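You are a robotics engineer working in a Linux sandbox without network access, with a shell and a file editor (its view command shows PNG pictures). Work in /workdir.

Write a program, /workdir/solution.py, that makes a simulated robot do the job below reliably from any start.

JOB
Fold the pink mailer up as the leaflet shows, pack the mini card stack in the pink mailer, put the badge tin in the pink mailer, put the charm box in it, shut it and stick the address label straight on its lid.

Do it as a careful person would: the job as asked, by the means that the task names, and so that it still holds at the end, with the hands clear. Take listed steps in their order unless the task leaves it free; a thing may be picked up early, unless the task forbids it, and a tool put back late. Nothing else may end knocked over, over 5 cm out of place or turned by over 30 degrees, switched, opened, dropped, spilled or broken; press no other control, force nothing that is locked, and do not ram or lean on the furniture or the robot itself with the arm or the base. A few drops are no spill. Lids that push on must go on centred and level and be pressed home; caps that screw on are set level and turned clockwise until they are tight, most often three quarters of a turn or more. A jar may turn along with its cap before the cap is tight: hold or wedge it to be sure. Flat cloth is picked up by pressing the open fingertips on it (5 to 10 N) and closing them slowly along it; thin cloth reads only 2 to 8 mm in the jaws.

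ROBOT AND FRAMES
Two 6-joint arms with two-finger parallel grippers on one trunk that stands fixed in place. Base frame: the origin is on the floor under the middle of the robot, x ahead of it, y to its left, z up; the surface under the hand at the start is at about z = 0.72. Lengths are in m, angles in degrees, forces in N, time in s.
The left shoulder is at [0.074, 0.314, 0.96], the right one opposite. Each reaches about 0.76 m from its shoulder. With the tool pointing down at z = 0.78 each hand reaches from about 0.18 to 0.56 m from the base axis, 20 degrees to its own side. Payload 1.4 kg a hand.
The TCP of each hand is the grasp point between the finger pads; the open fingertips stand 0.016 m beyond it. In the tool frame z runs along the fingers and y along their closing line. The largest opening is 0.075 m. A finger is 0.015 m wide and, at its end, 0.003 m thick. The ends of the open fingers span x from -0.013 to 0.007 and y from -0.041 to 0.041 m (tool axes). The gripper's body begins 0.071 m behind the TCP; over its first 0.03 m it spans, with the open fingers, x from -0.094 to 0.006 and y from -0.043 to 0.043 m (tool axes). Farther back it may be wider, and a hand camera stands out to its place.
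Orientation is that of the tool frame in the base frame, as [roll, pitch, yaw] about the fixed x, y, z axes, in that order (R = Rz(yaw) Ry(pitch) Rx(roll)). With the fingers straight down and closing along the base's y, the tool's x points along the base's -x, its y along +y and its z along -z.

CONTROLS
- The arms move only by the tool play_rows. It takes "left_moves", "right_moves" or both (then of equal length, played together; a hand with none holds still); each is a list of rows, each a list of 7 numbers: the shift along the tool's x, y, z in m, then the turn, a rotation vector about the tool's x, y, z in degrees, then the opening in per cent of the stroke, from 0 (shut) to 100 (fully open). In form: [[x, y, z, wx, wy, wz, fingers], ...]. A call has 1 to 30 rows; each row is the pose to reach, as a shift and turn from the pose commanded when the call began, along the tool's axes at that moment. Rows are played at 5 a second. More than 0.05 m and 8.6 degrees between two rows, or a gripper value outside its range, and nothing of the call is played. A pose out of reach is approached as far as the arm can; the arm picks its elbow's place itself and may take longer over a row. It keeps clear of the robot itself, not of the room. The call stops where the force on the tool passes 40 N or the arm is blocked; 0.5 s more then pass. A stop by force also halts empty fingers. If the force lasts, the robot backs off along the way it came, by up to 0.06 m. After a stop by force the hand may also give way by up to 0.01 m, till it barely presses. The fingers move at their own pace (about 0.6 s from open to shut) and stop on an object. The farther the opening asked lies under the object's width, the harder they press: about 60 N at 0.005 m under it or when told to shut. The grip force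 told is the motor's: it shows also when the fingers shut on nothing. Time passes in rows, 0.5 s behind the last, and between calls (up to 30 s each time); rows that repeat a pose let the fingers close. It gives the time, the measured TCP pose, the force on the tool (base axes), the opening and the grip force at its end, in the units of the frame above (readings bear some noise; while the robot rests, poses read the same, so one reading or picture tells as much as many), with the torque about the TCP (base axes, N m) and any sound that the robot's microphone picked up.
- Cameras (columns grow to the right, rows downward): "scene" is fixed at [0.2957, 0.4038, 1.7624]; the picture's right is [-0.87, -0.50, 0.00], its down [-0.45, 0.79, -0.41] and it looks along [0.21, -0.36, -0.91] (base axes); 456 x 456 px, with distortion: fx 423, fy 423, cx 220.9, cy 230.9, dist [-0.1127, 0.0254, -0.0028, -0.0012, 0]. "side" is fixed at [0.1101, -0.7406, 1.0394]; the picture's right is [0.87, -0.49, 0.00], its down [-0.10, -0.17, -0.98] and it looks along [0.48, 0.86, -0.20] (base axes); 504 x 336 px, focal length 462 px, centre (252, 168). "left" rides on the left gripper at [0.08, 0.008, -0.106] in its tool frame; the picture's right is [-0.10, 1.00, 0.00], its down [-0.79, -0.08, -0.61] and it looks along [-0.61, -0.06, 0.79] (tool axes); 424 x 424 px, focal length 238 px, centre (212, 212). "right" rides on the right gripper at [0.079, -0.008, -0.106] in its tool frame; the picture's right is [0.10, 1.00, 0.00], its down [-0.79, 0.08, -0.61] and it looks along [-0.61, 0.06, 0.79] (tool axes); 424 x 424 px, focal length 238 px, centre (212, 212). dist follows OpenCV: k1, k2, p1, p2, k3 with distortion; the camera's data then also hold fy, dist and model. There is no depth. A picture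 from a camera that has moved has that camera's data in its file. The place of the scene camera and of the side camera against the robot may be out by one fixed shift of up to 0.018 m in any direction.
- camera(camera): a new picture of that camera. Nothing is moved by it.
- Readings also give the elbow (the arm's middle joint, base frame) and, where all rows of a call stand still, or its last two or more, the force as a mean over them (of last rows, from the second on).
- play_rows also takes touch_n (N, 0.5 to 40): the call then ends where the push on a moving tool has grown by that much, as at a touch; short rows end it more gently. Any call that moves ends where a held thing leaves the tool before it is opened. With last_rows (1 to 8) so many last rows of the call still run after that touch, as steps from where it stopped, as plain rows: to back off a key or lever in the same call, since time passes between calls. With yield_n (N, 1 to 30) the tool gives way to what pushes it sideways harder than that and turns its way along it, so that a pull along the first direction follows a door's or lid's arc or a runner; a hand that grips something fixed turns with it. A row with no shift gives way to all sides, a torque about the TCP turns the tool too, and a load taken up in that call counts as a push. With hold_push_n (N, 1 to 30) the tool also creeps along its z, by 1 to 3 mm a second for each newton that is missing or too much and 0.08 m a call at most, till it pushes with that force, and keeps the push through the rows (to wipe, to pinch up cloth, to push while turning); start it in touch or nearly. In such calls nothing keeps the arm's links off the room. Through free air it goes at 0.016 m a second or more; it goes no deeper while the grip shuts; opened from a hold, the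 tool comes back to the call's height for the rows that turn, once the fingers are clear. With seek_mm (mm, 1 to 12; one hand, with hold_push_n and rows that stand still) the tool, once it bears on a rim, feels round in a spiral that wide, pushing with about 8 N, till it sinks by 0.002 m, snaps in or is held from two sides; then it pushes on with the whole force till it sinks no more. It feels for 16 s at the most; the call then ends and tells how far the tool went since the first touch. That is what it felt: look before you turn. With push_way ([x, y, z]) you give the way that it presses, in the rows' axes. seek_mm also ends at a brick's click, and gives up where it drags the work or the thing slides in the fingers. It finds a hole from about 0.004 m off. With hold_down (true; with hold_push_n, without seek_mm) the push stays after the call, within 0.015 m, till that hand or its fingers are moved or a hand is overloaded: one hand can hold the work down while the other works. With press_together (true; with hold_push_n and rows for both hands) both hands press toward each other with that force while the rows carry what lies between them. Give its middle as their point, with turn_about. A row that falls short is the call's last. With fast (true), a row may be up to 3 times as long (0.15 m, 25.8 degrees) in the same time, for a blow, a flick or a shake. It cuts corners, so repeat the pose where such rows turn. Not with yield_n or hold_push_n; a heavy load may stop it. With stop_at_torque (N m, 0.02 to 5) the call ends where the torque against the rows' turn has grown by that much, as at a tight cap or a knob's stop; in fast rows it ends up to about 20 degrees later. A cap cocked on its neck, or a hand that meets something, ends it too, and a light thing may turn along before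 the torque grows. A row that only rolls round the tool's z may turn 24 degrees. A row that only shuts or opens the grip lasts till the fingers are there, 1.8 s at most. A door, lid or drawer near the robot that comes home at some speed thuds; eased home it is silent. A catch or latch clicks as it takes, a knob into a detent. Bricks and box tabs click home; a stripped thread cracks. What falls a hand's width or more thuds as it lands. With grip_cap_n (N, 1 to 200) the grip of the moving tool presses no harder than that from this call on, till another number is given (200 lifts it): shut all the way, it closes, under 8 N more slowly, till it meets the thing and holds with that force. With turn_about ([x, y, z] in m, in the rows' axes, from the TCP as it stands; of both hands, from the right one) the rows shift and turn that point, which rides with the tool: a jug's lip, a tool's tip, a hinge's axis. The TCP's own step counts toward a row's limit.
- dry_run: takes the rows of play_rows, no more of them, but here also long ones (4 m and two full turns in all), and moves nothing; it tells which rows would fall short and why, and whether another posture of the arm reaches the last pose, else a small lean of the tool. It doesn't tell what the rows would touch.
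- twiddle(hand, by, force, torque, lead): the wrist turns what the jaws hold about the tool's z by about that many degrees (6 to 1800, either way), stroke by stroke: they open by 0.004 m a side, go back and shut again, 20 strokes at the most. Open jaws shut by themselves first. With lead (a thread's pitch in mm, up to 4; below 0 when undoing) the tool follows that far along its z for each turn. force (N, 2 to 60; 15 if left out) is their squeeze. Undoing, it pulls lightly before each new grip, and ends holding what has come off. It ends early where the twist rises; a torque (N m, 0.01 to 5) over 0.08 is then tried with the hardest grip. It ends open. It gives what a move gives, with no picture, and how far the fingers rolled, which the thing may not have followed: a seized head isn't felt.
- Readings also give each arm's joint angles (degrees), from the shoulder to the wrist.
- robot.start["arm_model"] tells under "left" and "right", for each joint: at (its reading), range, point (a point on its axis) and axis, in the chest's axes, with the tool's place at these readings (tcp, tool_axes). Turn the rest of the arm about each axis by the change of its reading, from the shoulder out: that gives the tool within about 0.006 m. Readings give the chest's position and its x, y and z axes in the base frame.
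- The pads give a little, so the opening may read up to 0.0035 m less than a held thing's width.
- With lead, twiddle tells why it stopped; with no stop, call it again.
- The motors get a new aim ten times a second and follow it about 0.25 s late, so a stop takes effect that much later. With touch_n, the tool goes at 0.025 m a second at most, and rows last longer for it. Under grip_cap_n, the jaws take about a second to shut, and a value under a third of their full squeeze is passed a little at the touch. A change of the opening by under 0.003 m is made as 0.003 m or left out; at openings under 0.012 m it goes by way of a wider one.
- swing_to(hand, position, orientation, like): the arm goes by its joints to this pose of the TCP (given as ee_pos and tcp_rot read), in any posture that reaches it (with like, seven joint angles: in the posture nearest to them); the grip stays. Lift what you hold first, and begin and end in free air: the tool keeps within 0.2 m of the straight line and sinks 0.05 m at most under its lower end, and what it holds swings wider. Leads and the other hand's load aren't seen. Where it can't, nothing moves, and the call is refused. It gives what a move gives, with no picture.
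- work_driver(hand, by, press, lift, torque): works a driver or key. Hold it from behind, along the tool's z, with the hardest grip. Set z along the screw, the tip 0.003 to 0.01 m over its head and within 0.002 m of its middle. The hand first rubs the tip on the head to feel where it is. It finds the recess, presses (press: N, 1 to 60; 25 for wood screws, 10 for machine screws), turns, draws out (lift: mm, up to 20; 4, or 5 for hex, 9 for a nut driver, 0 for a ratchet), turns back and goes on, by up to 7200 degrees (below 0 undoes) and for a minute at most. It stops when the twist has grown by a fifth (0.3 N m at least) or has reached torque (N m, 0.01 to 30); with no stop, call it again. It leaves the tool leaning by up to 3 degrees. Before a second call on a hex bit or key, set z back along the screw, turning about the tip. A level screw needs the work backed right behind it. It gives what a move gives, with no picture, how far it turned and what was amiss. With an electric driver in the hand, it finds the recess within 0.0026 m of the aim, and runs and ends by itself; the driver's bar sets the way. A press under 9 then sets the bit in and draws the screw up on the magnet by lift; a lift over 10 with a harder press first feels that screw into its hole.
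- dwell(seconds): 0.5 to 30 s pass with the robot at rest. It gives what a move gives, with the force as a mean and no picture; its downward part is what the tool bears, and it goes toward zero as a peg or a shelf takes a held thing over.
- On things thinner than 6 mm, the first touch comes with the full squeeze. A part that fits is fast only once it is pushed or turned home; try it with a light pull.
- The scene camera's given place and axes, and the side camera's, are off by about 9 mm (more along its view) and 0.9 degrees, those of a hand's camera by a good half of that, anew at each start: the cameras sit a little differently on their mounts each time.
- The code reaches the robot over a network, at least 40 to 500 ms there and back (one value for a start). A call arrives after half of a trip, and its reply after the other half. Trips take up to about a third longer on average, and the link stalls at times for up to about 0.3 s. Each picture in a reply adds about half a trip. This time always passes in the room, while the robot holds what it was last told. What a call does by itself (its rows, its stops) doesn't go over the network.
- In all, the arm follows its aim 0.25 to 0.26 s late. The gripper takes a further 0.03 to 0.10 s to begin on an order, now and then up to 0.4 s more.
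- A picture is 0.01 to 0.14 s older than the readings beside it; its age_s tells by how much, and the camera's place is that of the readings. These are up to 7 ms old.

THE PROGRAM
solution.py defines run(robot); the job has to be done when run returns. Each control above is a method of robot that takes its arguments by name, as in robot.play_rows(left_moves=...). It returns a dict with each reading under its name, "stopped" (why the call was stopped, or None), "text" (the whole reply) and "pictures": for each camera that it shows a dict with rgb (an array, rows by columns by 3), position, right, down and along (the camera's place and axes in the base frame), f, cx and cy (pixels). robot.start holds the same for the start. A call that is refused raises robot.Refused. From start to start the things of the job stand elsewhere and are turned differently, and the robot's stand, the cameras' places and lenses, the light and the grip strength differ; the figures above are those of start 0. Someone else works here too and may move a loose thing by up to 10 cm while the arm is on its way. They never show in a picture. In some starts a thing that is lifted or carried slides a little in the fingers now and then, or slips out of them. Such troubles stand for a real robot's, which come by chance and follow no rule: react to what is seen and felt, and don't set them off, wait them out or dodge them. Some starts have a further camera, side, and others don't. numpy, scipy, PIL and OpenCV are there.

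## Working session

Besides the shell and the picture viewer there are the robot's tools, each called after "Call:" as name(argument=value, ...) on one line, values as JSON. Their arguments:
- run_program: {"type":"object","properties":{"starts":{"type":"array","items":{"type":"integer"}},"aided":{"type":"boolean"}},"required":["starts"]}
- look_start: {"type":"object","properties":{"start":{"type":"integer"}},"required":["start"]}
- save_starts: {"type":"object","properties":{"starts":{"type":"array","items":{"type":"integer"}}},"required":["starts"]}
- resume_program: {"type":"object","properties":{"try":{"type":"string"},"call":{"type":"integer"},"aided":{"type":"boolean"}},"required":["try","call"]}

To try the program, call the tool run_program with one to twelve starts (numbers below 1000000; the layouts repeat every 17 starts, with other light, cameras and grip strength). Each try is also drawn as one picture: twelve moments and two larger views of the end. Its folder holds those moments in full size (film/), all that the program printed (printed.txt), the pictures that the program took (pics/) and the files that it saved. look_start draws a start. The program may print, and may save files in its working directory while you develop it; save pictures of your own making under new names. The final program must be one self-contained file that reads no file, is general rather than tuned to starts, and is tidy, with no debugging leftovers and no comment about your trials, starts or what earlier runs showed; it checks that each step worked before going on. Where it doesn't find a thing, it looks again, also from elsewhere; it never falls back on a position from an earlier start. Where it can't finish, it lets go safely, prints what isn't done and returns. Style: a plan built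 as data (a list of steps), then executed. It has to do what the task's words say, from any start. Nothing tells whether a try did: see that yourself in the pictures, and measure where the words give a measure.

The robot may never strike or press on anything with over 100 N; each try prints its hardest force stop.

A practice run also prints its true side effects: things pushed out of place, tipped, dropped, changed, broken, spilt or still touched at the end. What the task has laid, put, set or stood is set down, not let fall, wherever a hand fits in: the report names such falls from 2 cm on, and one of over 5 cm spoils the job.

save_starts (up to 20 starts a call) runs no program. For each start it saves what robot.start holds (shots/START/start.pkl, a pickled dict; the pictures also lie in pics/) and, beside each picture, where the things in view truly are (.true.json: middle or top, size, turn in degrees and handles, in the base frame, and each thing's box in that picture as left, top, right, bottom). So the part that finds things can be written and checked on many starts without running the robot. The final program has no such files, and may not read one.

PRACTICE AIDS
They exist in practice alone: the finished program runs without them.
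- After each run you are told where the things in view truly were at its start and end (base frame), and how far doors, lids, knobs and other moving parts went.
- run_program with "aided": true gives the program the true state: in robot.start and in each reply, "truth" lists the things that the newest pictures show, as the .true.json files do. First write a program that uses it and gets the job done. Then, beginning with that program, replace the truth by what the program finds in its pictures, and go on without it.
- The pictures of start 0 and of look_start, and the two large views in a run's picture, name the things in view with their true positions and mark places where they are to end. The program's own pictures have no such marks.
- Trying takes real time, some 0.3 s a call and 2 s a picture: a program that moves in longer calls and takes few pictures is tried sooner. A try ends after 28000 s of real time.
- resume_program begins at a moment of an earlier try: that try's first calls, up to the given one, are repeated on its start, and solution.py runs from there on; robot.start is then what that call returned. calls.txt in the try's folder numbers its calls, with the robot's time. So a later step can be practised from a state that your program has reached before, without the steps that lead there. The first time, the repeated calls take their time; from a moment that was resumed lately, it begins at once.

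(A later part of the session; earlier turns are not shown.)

```bash
cd /workdir; wc src/*.py; cat src/a_geom.py src/b_arm.py src/c_cell.py
```

```text
   211    987   7540 src/a_geom.py
   157   1214   8926 src/b_arm.py
   293   1874  15945 src/c_cell.py
   411   2926  23802 src/d_see.py
   107    696   5549 src/e_things.py
   773   5236  40784 src/f_fold.py
   240   1588  12965 src/g_pack.py
   110    662   5652 src/h_label.py
   119    655   5633 src/k_plan.py
   151    729  10739 src/x_dev.py
     1      3     21 src/y1.py
     3     11    227 src/y2.py
    39    128   2664 src/y3.py
     8     20    340 src/y4.py
  2623  16729 140787 total
"""Fold the pink mailer, pack it, shut it and label it.

Lengths are in millimetres, angles in degrees, forces in newtons; poses are 4 x 4 matrices.
The mailer's own frame has x toward the lid, y to the left and z up from the table.
"""
from collections import Counter, namedtuple
from contextlib import suppress
from functools import partial

import cv2
import numpy as np
from scipy.ndimage import map_coordinates
from scipy.optimize import least_squares
from scipy.spatial.transform import Rotation

TABLE = 720.0
CARD = 3.0
LEFT, RIGHT = 1, -1
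FRONT, BACK = -1, 1
SIDE = {LEFT: "left", RIGHT: "right"}
END = {FRONT: "front", BACK: "back"}


class Trouble(Exception):
    """A step could not be carried out or did not have its effect."""


class OutOfReach(Trouble):
    """The robot ended a move to keep clear of itself or of a joint's end."""


class Slipped(Trouble):
    """The robot ended a move because its fingers lost touch with what they had between them."""


# ---------------------------------------------------------------- geometry

def vec(*values):
    return np.array(values, float)


def sin(angle):
    return np.sin(np.radians(angle))


def cos(angle):
    return np.cos(np.radians(angle))


def atan(y, x):
    return np.degrees(np.arctan2(y, x))


def wrap(angle, period=360):
    return (angle + period / 2) % period - period / 2


def unit(v):
    return v / np.linalg.norm(v, axis=-1, keepdims=True)


def turn(axis, angle):
    """Rotation(s) about the x (0), y (1) or z (2) axis."""
    i, j = (axis + 1) % 3, (axis + 2) % 3
    pose = np.tile(np.eye(4), np.shape(angle) + (1, 1))
    pose[..., i, i] = pose[..., j, j] = cos(angle)
    pose[..., j, i] = sin(angle)
    pose[..., i, j] = -sin(angle)
    return pose


def shift(x=0.0, y=0.0, z=0.0):
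    pose = np.tile(np.eye(4), np.broadcast(x, y, z).shape + (1, 1))
    pose[..., 0, 3], pose[..., 1, 3], pose[..., 2, 3] = x, y, z
    return pose


def pose_of(six):
    """Pose from a shift and a rotation vector."""
    pose = shift(*six[:3])
    pose[:3, :3] = Rotation.from_rotvec(six[3:], degrees=True).as_matrix()
    return pose


def six_of(pose):
    return np.r_[pose[:3, 3], Rotation.from_matrix(pose[:3, :3]).as_rotvec(degrees=True)]


def apply(pose, points):
    return np.asarray(points, float) @ np.swapaxes(pose[..., :3, :3], -1, -2) + (
        pose[..., None, :3, 3] if np.ndim(points) > 1 else pose[..., :3, 3])


def about(point, rotation):
    return shift(*point) @ rotation @ shift(*-np.asarray(point, float))


def flat_pose(x, y, heading, z=TABLE):
    return shift(x, y, z) @ turn(2, heading)


def camera_pose(picture):
    pose = shift(*1000 * np.array(picture["position"]))
    pose[:3, :3] = Rotation.from_matrix(np.transpose([picture["right"], picture["down"], picture["along"]])).as_matrix()
    return pose


def heading_of(pose):
    return atan(pose[1, 0], pose[0, 0])


def attitude(fin, toward=0.0, lean=0.0):
    """Fingers down with the gripper's body toward `fin`, then tipped by `lean` toward `toward`."""
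    return turn(2, toward) @ turn(1, -np.asarray(lean)) @ turn(2, np.subtract(fin, toward)) @ turn(1, 180)


def grid(*ranges):
    """All combinations of the given values, one array for each range."""
    return [a.ravel() for a in np.meshgrid(*[np.asarray(r, float) for r in ranges], indexing="ij")]


inv = np.linalg.inv


# ---------------------------------------------------------------- the mailer

Panel = namedtuple("Panel", "parent hinge outline")
HALF_DEPTH, WALL_HEIGHT, LID_DEPTH = 51.5, 63.3, 99.8
EAR_HINGE, OUTER_HINGE, WING_HINGE = 84.9, 88.25, 77.3
CHAIN_END = 218.6


def mailer_panels():
    """Each panel's hinge on its parent, and its outline (out from the hinge, along the hinge)."""
    def strip(length, near, far=None):
        return [(0, -near), (length, -(far or near)), (length, far or near), (0, near)]

    def mirrored(outline, sign):
        return [(u, sign * v) for u, v in outline][::sign]

    ear = [(0, 3.3), (43, 3.3), (47, 7), (47, 44.8), (21.2, 59.7), (0, 59.7)]
    wing = [(0, 0.8), (12, 5.4), (24, 11.2), (38, 23.6), (53.4, 43.6), (53.4, 73.3), (0, 92.5)]
    tuck = [(0, -72.5), (38.5, -72.5), (50.5, -67.5), (55.5, -55.5), (55.5, 55.5), (50.5, 67.5), (38.5, 72.5), (0, 72.5)]
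    table = [
        ("base", None, (0, 0, 0), [(u - HALF_DEPTH, v) for u, v in strip(2 * HALF_DEPTH, OUTER_HINGE)]),
        ("front wall", "base", (-HALF_DEPTH, 0, 180), strip(62.5, EAR_HINGE)),
        ("back wall", "base", (HALF_DEPTH, 0, 0), strip(WALL_HEIGHT, EAR_HINGE)),
        ("lid", "back wall", (WALL_HEIGHT, 0, 0), strip(LID_DEPTH, WING_HINGE)),
        ("tuck flap", "lid", (LID_DEPTH, 0, 0), tuck)]
    for s, side in SIDE.items():
        table += [(f"{side} {end} ear", f"{end} wall", (0, e * s * EAR_HINGE, e * s * 90), mirrored(ear, -e * s))
                  for e, end in END.items()]
        table += [
            (f"{side} outer wall", "base", (0, s * OUTER_HINGE, s * 90), strip(63, 53)),
            (f"{side} wall top", f"{side} outer wall", (63, 0, 0), strip(7, 49)),
            (f"{side} inner wall", f"{side} wall top", (7, 0, 0), strip(60.4, 49, 46)),
            (f"{side} lid wing", "lid", (0, s * WING_HINGE, s * 90), mirrored(wing, -s))]
    return {name: Panel(parent, flat_pose(*hinge, z=0 if parent else CARD / 2), np.array(outline, float))
            for name, parent, hinge, outline in table}


PANELS = mailer_panels()


def beside(panel, points):
    """How far points, given in a panel's frame, lie outside its outline."""
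    outline = PANELS[panel].outline
    normals = unit(np.roll(outline, -1, 0) - outline)[:, ::-1] * (1, -1)
    return np.max([points[..., 0] * a + points[..., 1] * b - (a * u + b * v) for (a, b), (u, v) in zip(normals, outline)], axis=0)


class Mailer:
    """Where the mailer stands and how far each of its hinges is folded."""

    def __init__(self, pose, angles=None):
        self.pose = pose
        self.angles = {**dict.fromkeys(PANELS, 0.0), **(angles or {})}

    def folded(self, angles, pose=None):
        return Mailer(self.pose if pose is None else pose, {**self.angles, **angles})

    def frames(self):
        frames = {None: self.pose}
        for name, panel in PANELS.items():
            frames[name] = frames[panel.parent] @ panel.hinge @ turn(1, -self.angles[name])
        del frames[None]
        return frames

    def point(self, panel, out, along, above=0.0):
        """A point given on a panel; `above` counts from the card's middle toward its inner face."""
        return apply(self.frames()[panel], vec(out, along, above))

    def distance(self, points, without=()):
        nearest = np.full(points.shape[:-1], np.inf)
        for name, frame in self.frames().items():
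            if name not in without:
                local = (points - frame[:3, 3]) @ frame[:3, :3]
                nearest = np.minimum(nearest, np.hypot(np.maximum(beside(name, local), 0), local[..., 2]))
        return nearest - CARD / 2


class Block:
    """An upright box that the arms have to keep clear of."""

    def __init__(self, pose, size):
        self.pose, self.size = pose, np.asarray(size, float)

    def distance(self, points):
        """How far points lie from the box; inside it, how far they would have to go sideways to leave it, as less than nothing."""
        beyond = np.moveaxis(np.abs((points - self.pose[:3, 3]) @ self.pose[:3, :3]) - self.size / 2, -1, 0).copy()
        return np.linalg.norm(np.maximum(beyond, 0), axis=0) + np.minimum(beyond[:2].max(0), 0) * (beyond[2] < 0)
# ---------------------------------------------------------------- the arms

JOINTS = [0, 1, 3, 4, 5, 6]
JOINT_RANGE = np.array([[-148, -88, 2, -88, 2, -118], [173, 118, 175, 88, 178, 118]], float)
JOINT_STIFFNESS = vec(80, 80, 80, 20, 20, 20) * 1000 * np.pi / 180
JOINT_FRICTION = vec(0.27, 0.68, 0.42, 0.4, 0.5, 0.4)
JOINT_SAG = vec(0, 0.025, 0.076, 0.464, 0.229, 0) / 1000
JOINT_PLAY = vec(0, 0.12, 0.08, 0.15, 0.33, 0)
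UPPER_ARM, FOREARM, WRIST, TOOL = vec(0, 0, 264), vec(245, 0, 60), vec(74, 0, 0), vec(44, 0, 166.4)
OPEN = 75.0
MOST_LAG = 85.0     # a little more, and the robot takes the arm for blocked
FINGERTIP = vec(1, 0, 16)
BEAM = Block(shift(55, 0, 825), (215, 800, 68))

FREE = np.zeros(6)
Way = namedtuple("Way", "pose grip force", defaults=(None, FREE))


def wrench(force, offset=(0, 0, 0)):
    """A force that acts this far from the middle of the fingertips, and its moment about that."""
    return np.concatenate(np.broadcast_arrays(force, np.cross(offset, force)), -1)


def gripper_balls(opening, side):
    """Centres and radii of balls that fill the gripper."""
    finger = [(5.5 - 0.14 * h, 16 - h, 1.5 + 0.14 * h) for h in (2, 6, 10.5, 16, 22.5, 30, 39, 50, 63)]
    finger += [(-4.5, 14, 1.6), (-12, 2, 2), (-20, -12, 2.5), (-28, -25, 3), (-52, -37, 3), (-80, -46, 3), (-90, -53, 4),
               (-14, -25, 5), (-25, -40, 7), (-50, -49, 6)]
    balls = [(x, s * (opening / 2 + r), z, r) for x, z, r in finger for s in (1, -1)]
    balls += [(x, y, -69, 15) for x in (-7, -32, -56, -81) for y in (-30, 0, 30)]
    balls += [(-44, 0, -110, 31), (-44, 0, -140, 31), (85, 8 * side, -111, 18)]
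    balls += [(x, 8 * side, 0.16 * x - 123.6, 8) for x in (-4, 13, 30, 46, 61)]
    balls = np.array(balls, float)
    return balls[:, :3], balls[:, 3]


ARM_BALLS = {4: vec((0, 0, 0, 33), (0, 0, 34, 33), (4, 0, 68, 32)),
             3: vec((2, -12, 2, 43), (0, 14, 0, 38), (48, 0, 58, 35), (48, 0, 0, 38)),
             2: vec((40, 0, 40, 44), (78, 0, 55, 38), (120, 0, 57, 34), (160, 0, 60, 36), (205, 0, 62, 40)),
             1: vec((0, 0, 260, 52), (0, 0, 205, 38), (0, 0, 160, 38), (0, 0, 115, 38))}
ARM_RADII = np.concatenate([balls[:, 3] for balls in ARM_BALLS.values()])
BEHIND_TIP = np.r_[FINGERTIP[2] - gripper_balls(0, 1)[0][:, 2], np.full(len(ARM_RADII), 200.0), 0]
EMPTY = vec(-44, 0, -120, 1)


class Arm:
    """One arm: its kinematics as read and as calibrated, and what it was last told."""

    def __init__(self, side, start):
        self.side, self.name = side, SIDE[side]
        self.foot = shift(*1000 * np.add(start["chest position"], start["arm_model"][self.name]["point"][0]))
        self.foot[2, 3] = 1000 * start["chest position"][2]
        self.signs = vec(-side, 1, 1, 1, side, -side)
        self.errors = np.zeros(18)      # joint offsets, the foot's pose, the camera's pose on the tool
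        self.burden = EMPTY             # the centre and the radius of a ball round what the hand carries
        self.read(start)
        self.lens = inv(self.reading) @ camera_pose(start["pictures"][self.name])
        self.command, self.aim = self.reading, self.joints
        self.grip, self.force, self.drift = min(OPEN, self.width), FREE, np.zeros(6)

    def read(self, reply):
        self.reading = shift(*1000 * np.array(reply[self.name + "_ee_pos"]))
        self.reading[:3, :3] = Rotation.from_euler("xyz", reply[self.name + "_tcp_rot"], degrees=True).as_matrix()
        self.joints = self.inverse(self.reading)[0]
        self.width = 1000 * reply[self.name + "_grip_width"]
        self.load = np.array(reply[self.name + "_contact_force"])

    def links(self, joints):
        """Frames of the six links and of the tool, as the motors reckon them."""
        a = np.moveaxis((joints - vec(0, 0, 90, 0, 90, 0)) * self.signs, -1, 0)
        frames = [self.foot @ turn(2, a[0])]
        for offset, axis, angle in zip((vec(20, 0, 0), UPPER_ARM, FOREARM, WRIST, np.zeros(3)), (1, 1, 1, 2, 0), a[1:]):
            frames.append(frames[-1] @ shift(*offset) @ turn(axis, angle))
        return frames + [frames[-1] @ turn(1, 90) @ shift(*TOOL)]

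    def inverse(self, pose):
        """Joint angles for tool poses as the motors reckon them, and how far these stay inside the arm's range."""
        wrist = inv(self.foot) @ pose @ shift(*-TOOL) @ turn(1, -90)
        swing = atan(wrist[..., 1, 3], wrist[..., 0, 3])
        m = turn(2, -swing) @ wrist
        pitch = atan(-m[..., 2, 0], m[..., 0, 0])
        pitch = np.where(pitch < -120, pitch + 360, pitch)
        out, up = m[..., 0, 3] - 20 - WRIST[0] * cos(pitch), m[..., 2, 3] + WRIST[0] * sin(pitch)
        upper, fore, span = UPPER_ARM[2], np.linalg.norm(FOREARM), np.hypot(out, up)
        bend = np.degrees(np.arccos(np.clip((span ** 2 - upper ** 2 - fore ** 2) / (2 * upper * fore), -1, 1)))
        shoulder = atan(out, up) - atan(fore * sin(bend), upper + fore * cos(bend))
        elbow = bend - atan(FOREARM[0], FOREARM[2])
        joints = np.stack([swing, shoulder, elbow, pitch - shoulder - elbow,
                           np.degrees(np.arcsin(np.clip(m[..., 1, 0], -1, 1))), atan(-m[..., 1, 2], m[..., 1, 1])], -1)
        joints = joints * self.signs + vec(0, 0, 90, 0, 90, 0)
        room = np.minimum(joints - JOINT_RANGE[0], JOINT_RANGE[1] - joints)
        room[..., 4] -= 12
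        return joints, np.minimum(room.min(-1), np.minimum(bend - 18, (upper + fore - span) / 2))

    def torques(self, frames, point, force, first=6):
        """Joint torques of a force and moment at a point that the joints before `first` carry."""
        arms = np.stack([f[..., :3, 3] for f in frames[:6]], -2)
        axes = np.stack([f[..., :3, axis] for f, axis in zip(frames, (2, 1, 1, 1, 2, 0))], -2)
        moments = np.cross(point[..., None, :] - arms, force[..., None, :3]) + force[..., None, 3:]
        return (axes * moments).sum(-1) * self.signs * (np.arange(6) < first)

    def sag(self, joints, force=FREE):
        """How far the links hang off their motors under their own weight while the tool pushes with this force."""
        f = self.links(joints)
        masses = [(1, UPPER_ARM / 2, 1.3), (2, FOREARM / 2, 0.9), (3, WRIST / 2, 0.45),
                  (6, vec(-44, 0, -170), 0.35), (6, vec(-35, 0, -90), 0.6)]
        weight = sum(self.torques(f, apply(f[i], at), wrench(vec(0, 0, -9.81 * kg)), min(i + 1, 6)) for i, at, kg in masses)
        weight = weight - self.torques(f, apply(f[6], FINGERTIP), force)
        return JOINT_SAG * weight + JOINT_PLAY * np.tanh(weight / 100)

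    def mounting(self):
        return self.foot @ pose_of(self.errors[6:12]) @ inv(self.foot)

    def true_lens(self):
        return shift(*self.errors[12:15]) @ self.lens @ pose_of(np.r_[0, 0, 0, self.errors[15:]])

    def true_links(self, joints, force=FREE):
        return [self.mounting() @ f for f in self.links(joints + self.errors[:6] + self.sag(joints, force))]

    def solve(self, pose):
        """Motor angles that truly bring the tool to these poses, and their room to the limits."""
< truncated lines 349-409 >
..._point=FINGERTIP):
    """Tool poses with these attitudes that put a point of the tool at a point of the room."""
    poses = np.array(attitudes)
    poses[..., :3, 3] = point - poses[..., :3, :3] @ tool_point
    return poses


def apart(points, centres, radii):
    """How far each point lies from the nearest of some balls."""
    squares = (points ** 2).sum(-1)[..., None] + (centres ** 2).sum(-1) - 2 * points @ centres.T
    return (np.sqrt(np.abs(squares)) - radii).min(-1)


class Cell:
    """The robot and what is known of the things round it."""

    def __init__(self, robot):
        self.robot = robot
        self.arms = {side: Arm(side, robot.start) for side in SIDE}
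        self.mailer = None
        self.station = None     # the place that suits the present work best
        self.locked = set()     # the hinges that cannot turn any more
        self.blocks = {}        # what the arms keep clear of
        self.places = {}        # where the other things were last seen
        self.packed = {}        # where the things lie in the mailer, in its frame
        self.carried = None     # the hand that carries a thing, and the stages in which it took it
        self.casts = {}         # each camera's colour cast
        self.scene_error = np.zeros(6)
        self.clicks = 0
        self.attempt = 0        # how often the present step has failed
        self.effort = 0.0       # what speaks against the move that was planned last
        self.caution = 0.0      # added to the distance that the arms keep from the robot itself

    def call(self, control, **arguments):
        reply = getattr(self.robot, control)(**arguments)
        if "time_s" in reply:
            for arm in self.arms.values():
                arm.read(reply)
        self.clicks += "click" in reply.get("text", "")
        return reply

    def wait(self, seconds):
        self.call("dwell", seconds=seconds)

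    def anchor(self, side):
        """Make the commanded pose the one where the hand is, after a call that did not run to its end."""
        arm = self.arms[side]
        arm.command, arm.aim, arm.force, arm.drift = arm.reading, arm.joints, FREE, np.zeros(6)
        try:
            self.call("swing_to", hand=arm.name, position=(arm.command[:3, 3] / 1000).tolist(),
                      orientation=Rotation.from_matrix(arm.command[:3, :3]).as_euler("xyz", degrees=True).tolist())
        except self.robot.Refused:
            pass

    def play(self, tracks, **options):
        """Play, for one hand or both, lists of (joint angles, opening, force)."""
        count = max(map(len, tracks.values()))
        limit = vec(49, 8.4) * (3 if options.get("fast") else 1)
        last = {side: self.arms[side].command for side in tracks}
        rows = []
        for i in range(count):
            steps, grips = {}, {}
            for side, track in tracks.items():
                joints, grips[side], force = track[min(i, len(track) - 1)]
                steps[side] = six_of(inv(last[side]) @ self.arms[side].compensated(joints, force))
            parts = int(max(np.linalg.norm(s.reshape(2, 3), axis=1) @ np.diag(1 / limit) @ e for s in steps.values() for e in np.eye(2))) + 1
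            rows += [{side: (last[side] @ pose_of(steps[side] * (k + 1) / parts), grips[side]) for side in tracks} for k in range(parts)]
            last = {side: pose for side, (pose, _) in rows[-1].items()}
        for chunk in (rows[i:i + 30] for i in range(0, len(rows), 30)):
            moves = {}
            for side in tracks:
                arm = self.arms[side]
                moves[arm.name + "_moves"] = [[*(six_of(inv(arm.command) @ row[side][0]) / (1000, 1000, 1000, 1, 1, 1)).tolist(),
                                               float(row[side][1] * 100 / OPEN)] for row in chunk]
            reply = self.call("play_rows", **moves, **options)
            for side, (pose, grip) in chunk[-1].items():
                self.arms[side].command, self.arms[side].grip = pose, grip
            if reply["stopped"] or any("out of reach" in key for key in reply):
                for side in SIDE if reply["stopped"] else tracks:
                    self.anchor(side)
                if reply["stopped"]:
                    raise (Slipped if "left the tool" in reply["stopped"] else Trouble)(f"a move ended early ({reply['stopped']})")
                self.caution = min(self.caution + 10, 30)
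                raise OutOfReach("a move fell short")

    def track(self, side, ways, pace, after=()):
        """Rows along straight lines through the ways, `pace` millimetres apart at most, from here or after other rows."""
        arm = self.arms[side]
        joints, grip, force = after[-1] if after else (arm.aim, arm.grip, arm.force)
        pose, rows = arm.true_links(joints)[-1], []
        for way in ways:
            goal = pose if way.pose is None else way.pose
            step = six_of(shift(*-FINGERTIP) @ inv(pose) @ goal @ shift(*FINGERTIP))
            push = way.force - force
            count = int(max(np.linalg.norm(step[:3]) / pace, np.linalg.norm(step[3:]) / min(0.9 * pace, 24), np.linalg.norm(push[:3]) / 5) + 0.999) or 1
            new_grip = grip if way.grip is None else way.grip
            for share in np.arange(1, count + 1) / count:
                joints, room = arm.solve(pose @ about(FINGERTIP, pose_of(step * share)))
                if room < -3:
                    raise Trouble(f"the {arm.name} hand cannot reach along its way")
                rows.append((joints, new_grip if new_grip < grip else grip + (new_grip - grip) * share, force + push * share))
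            pose, grip, force = goal, new_grip, force + push
        return rows

    def move(self, side, *ways, pace=10, rest=0, **options):
        rows = self.track(side, ways, pace)
        self.play({side: rows + rows[-1:] * rest}, **options)

    def margins(self, side, joints, stage, at_least=-np.inf):
        """By how much the arm keeps the distance that it should from each thing, for one posture or several."""
        arm, other = self.arms[side], self.arms[-side]
        centres, radii = arm.balls(arm.true_links(joints), stage.opening)
        aimed = arm.balls(arm.links(arm.strained(joints, stage.force)), stage.opening)[0]
        gaps = {"table": (centres[..., 2] - TABLE, np.clip(0.2 * (BEHIND_TIP - 30), -6, 12)),
                "beam": (np.minimum(BEAM.distance(centres), BEAM.distance(aimed) - self.caution), 18)}
        gaps.update({name: (block.distance(centres), np.clip(BEHIND_TIP / 2, 8, 22))
                     for name, block in self.blocks.items() if name not in stage.touches})
        if stage.other is not ALONE:
            theirs, opening, force = stage.other or (other.aim, other.grip, other.force)
            gaps["other arm"] = (np.minimum(apart(centres, *other.balls(other.true_links(theirs), opening)),
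                                            apart(aimed, *other.balls(other.links(other.strained(theirs, force)), opening))
                                            - self.caution), np.where(BEHIND_TIP < 200, 16, 26))
        if stage.mailer is not None:
            fingers = BEHIND_TIP < 75
            gap = np.empty(centres.shape[:-1])
            gap[..., fingers] = stage.mailer.distance(centres[..., fingers, :], stage.touches)
            gap[..., ~fingers] = stage.mailer.distance(centres[..., ~fingers, :])
            gaps["mailer"] = (gap + 7 * np.minimum(gap - radii, 0), np.clip(0.25 * (BEHIND_TIP - 14), -3, 14))
        return {name: (gap - radii - np.maximum(wanted, at_least)).min(-1) * (2 if name in ("beam", "other arm") else 1)
                for name, (gap, wanted) in gaps.items()}

    def rate(self, side, stage):
        """Joint angles of a stage's poses, and what speaks against each of them (infinite where it is impossible)."""
        joints, room = self.arms[side].solve(stage.poses)
        cost = np.where(room > 1, stage.cost + np.maximum(9 - room, 0) ** 2 / 4, np.inf)
        possible = np.flatnonzero(np.isfinite(cost))
        for among in (possible[i:i + 150] for i in range(0, len(possible), 150)):
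            some = pick(stage, among)
            short = np.maximum(-np.array(list(self.margins(side, joints[among], some).values())), 0)
            cost[among] += np.where(short.max(0) < 12, (short ** 2).sum(0) / 4, np.inf) + (self.arms[side].lag(joints[among], some.force) / 65) ** 4
        return joints, cost

    def rate_alike(self, side, stages):
        """Like `rate` for the last of some stages, but with the worst cost of the same variant in any of them."""
        solved = [self.arms[side].solve(stage.poses) for stage in stages]
        total = np.where(np.min([room for _, room in solved], axis=0) > 1, 0, np.inf)
        for (before, _), (after, _) in zip(solved, solved[1:]):
            total[np.abs(after - before).max(1) > 100] = np.inf
        for stage in stages:
            among = np.flatnonzero(np.isfinite(total))
            if len(among):
                total[among] = np.maximum(total[among], self.rate(side, pick(stage, among))[1])
        return solved[-1][0], total

    def choose(self, side, stages):
        """Of several variants of a move, each given as one pose in every stage, the one that keeps clearest."""
        return picks(stages, self.thread(side, stages, len(stages) - 1))

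    def thread(self, side, stages, alike=0):
        """Which pose to take from each stage, so that the arm keeps clear and moves least on the way through them.

        The first `alike` stages take the same variant as the one that follows them.
        """
        layers, total, before = [], np.zeros(1), None
        for stage in stages[alike:]:
            joints, cost = self.rate_alike(side, stages[:alike + 1]) if before is None else self.rate(side, stage)
            among = np.flatnonzero(np.isfinite(cost))
            if not len(among):
                raise Trouble(f"no clear way for the {SIDE[side]} hand")
            joints = joints[among]
            step = np.zeros((len(among), 1))
            if before is not None:
                step = ((joints ** 2).sum(1)[:, None] + (before ** 2).sum(1) - 2 * joints @ before.T) / 250
            sums = np.where(step < 25, step + np.maximum(step - 3, 0) ** 2 / 2, np.inf) + total
            layers.append((among, sums.argmin(1)))
            total, before = sums.min(1) + cost[among], joints
            if not np.isfinite(total).any():
                raise Trouble(f"no smooth way for the {SIDE[side]} hand")
        index, chosen, self.effort = total.argmin(), [], total.min()
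        for among, previous in layers[::-1]:
            chosen.insert(0, among[index])
            index = previous[index]
        return chosen[:1] * alike + chosen

    def follow(self, side, stages, **options):
        self.move(side, *ways_of(stages), **options)

    def insist(self, side, *ways, **options):
        """Go through ways in which the fingers may lose touch with the card; the other hand renews its hold when that stops the robot."""
        holder = self.arms[-side]
        hold = Way(holder.target, holder.grip, holder.force)
        for way in ways:
            for tries_left in (3, 2, 1, 0):
                try:
                    self.move(side, way, **options)
                    break
                except Slipped:
                    if not tries_left:
                        raise
                    self.move(-side, hold, pace=6)

    def route(self, side, goal, opening):
        """Corners of a path, straight in the joints, that keeps clear of everything."""
        arm = self.arms[side]
        start = arm.aim

        def margins(joints):
            return np.min(list(self.margins(side, joints, Stage(None, opening, self.mailer), 14).values()), axis=0)

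        def advance(a, b):
            """The share of the way from a to b that is clear; less room will do near the path's two ends."""
            shares = np.linspace(0, 1, int(np.abs(b - a).max() / 2.5) + 2)
            path = a + np.outer(shares, b - a)
            need = np.min([np.full(len(path), 4.0)] + [m - 2 + 0.4 * np.abs(path - end).max(1) for end, m in ends], axis=0)
            blocked = np.flatnonzero(margins(path) < need)
            return shares[max(blocked[0] - 2, 0)] if len(blocked) else 1.0

        def grow(tree, toward, most):
            branch = min(tree, key=lambda nodes: np.linalg.norm(nodes[-1] - toward))
            step = toward - branch[-1]
            step *= min(1, most / (np.linalg.norm(step) + 1e-6))
            share = advance(branch[-1], branch[-1] + step)
            if share:
                tree.append(branch + [branch[-1] + share * step])
            return share

        ends = list(zip((start, goal), margins(np.array([start, goal]))))
        trees, random = ([[start]], [[goal]]), np.random.default_rng(0)
        anchors = np.array([start, goal, (start + goal) / 2, arm.solve(PARK[side])[0]])
        joined = grow(trees[0], goal, np.inf) == 1
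        for i in range(1500):
            if joined:
                break
            sample = anchors[random.integers(4)] + random.normal(size=6) * random.uniform(5, 35) + vec(0, -12, 0, 0, 0, 0)
            if grow(trees[i % 2], np.clip(sample, JOINT_RANGE[0] + (5, 5, 10, 5, 15, 5), JOINT_RANGE[1] - (5, 5, 5, 5, 15, 5)), 40):
                joined = grow(trees[1 - i % 2], trees[i % 2][-1][-1], np.inf) == 1
        if not joined:
            raise Trouble(f"no free path for the {arm.name} hand")
        nodes = trees[0][-1] + trees[1][-1][-2::-1]
        corners = [nodes.pop(0)]
        while nodes:
            skipped = next((i for i in range(len(nodes) - 1, 0, -1) if advance(corners[-1], nodes[i]) == 1), 0)
            corners.append(nodes[skipped])
            nodes = nodes[skipped + 1:]
        return corners

    def travel(self, side, pose, grip=None, pace=12, tries=3):
        """Go through free air to a pose."""
        arm = self.arms[side]
        grip = arm.grip if grip is None else grip
        corners = self.route(side, arm.solve(pose)[0], max(grip, arm.grip))
        rows = []
        for a, b in zip(corners, corners[1:]):
            count = int(np.linalg.norm((b - a) * (1.5, 1.5, 1.5, 1, 1, 0.8)) / pace) + 2
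            shares = np.arange(1, count + 1) / count
            rows += [(a + (b - a) * share, grip, FREE) for share in 0.5 * shares + 0.25 * (1 - cos(180 * shares))]
        try:
            self.play({side: rows}, fast=True)
            if np.linalg.norm((arm.reading - arm.command)[:3, 3]) > 35:
                self.anchor(side)
                raise OutOfReach(f"the {arm.name} hand has not arrived")
        except OutOfReach:
            if tries == 1:
                raise
            self.travel(side, pose, grip, pace, tries - 1)

    def park(self, side):
        if np.abs(self.arms[side].target - PARK[side]).max() > 5:
            self.travel(side, PARK[side])
```

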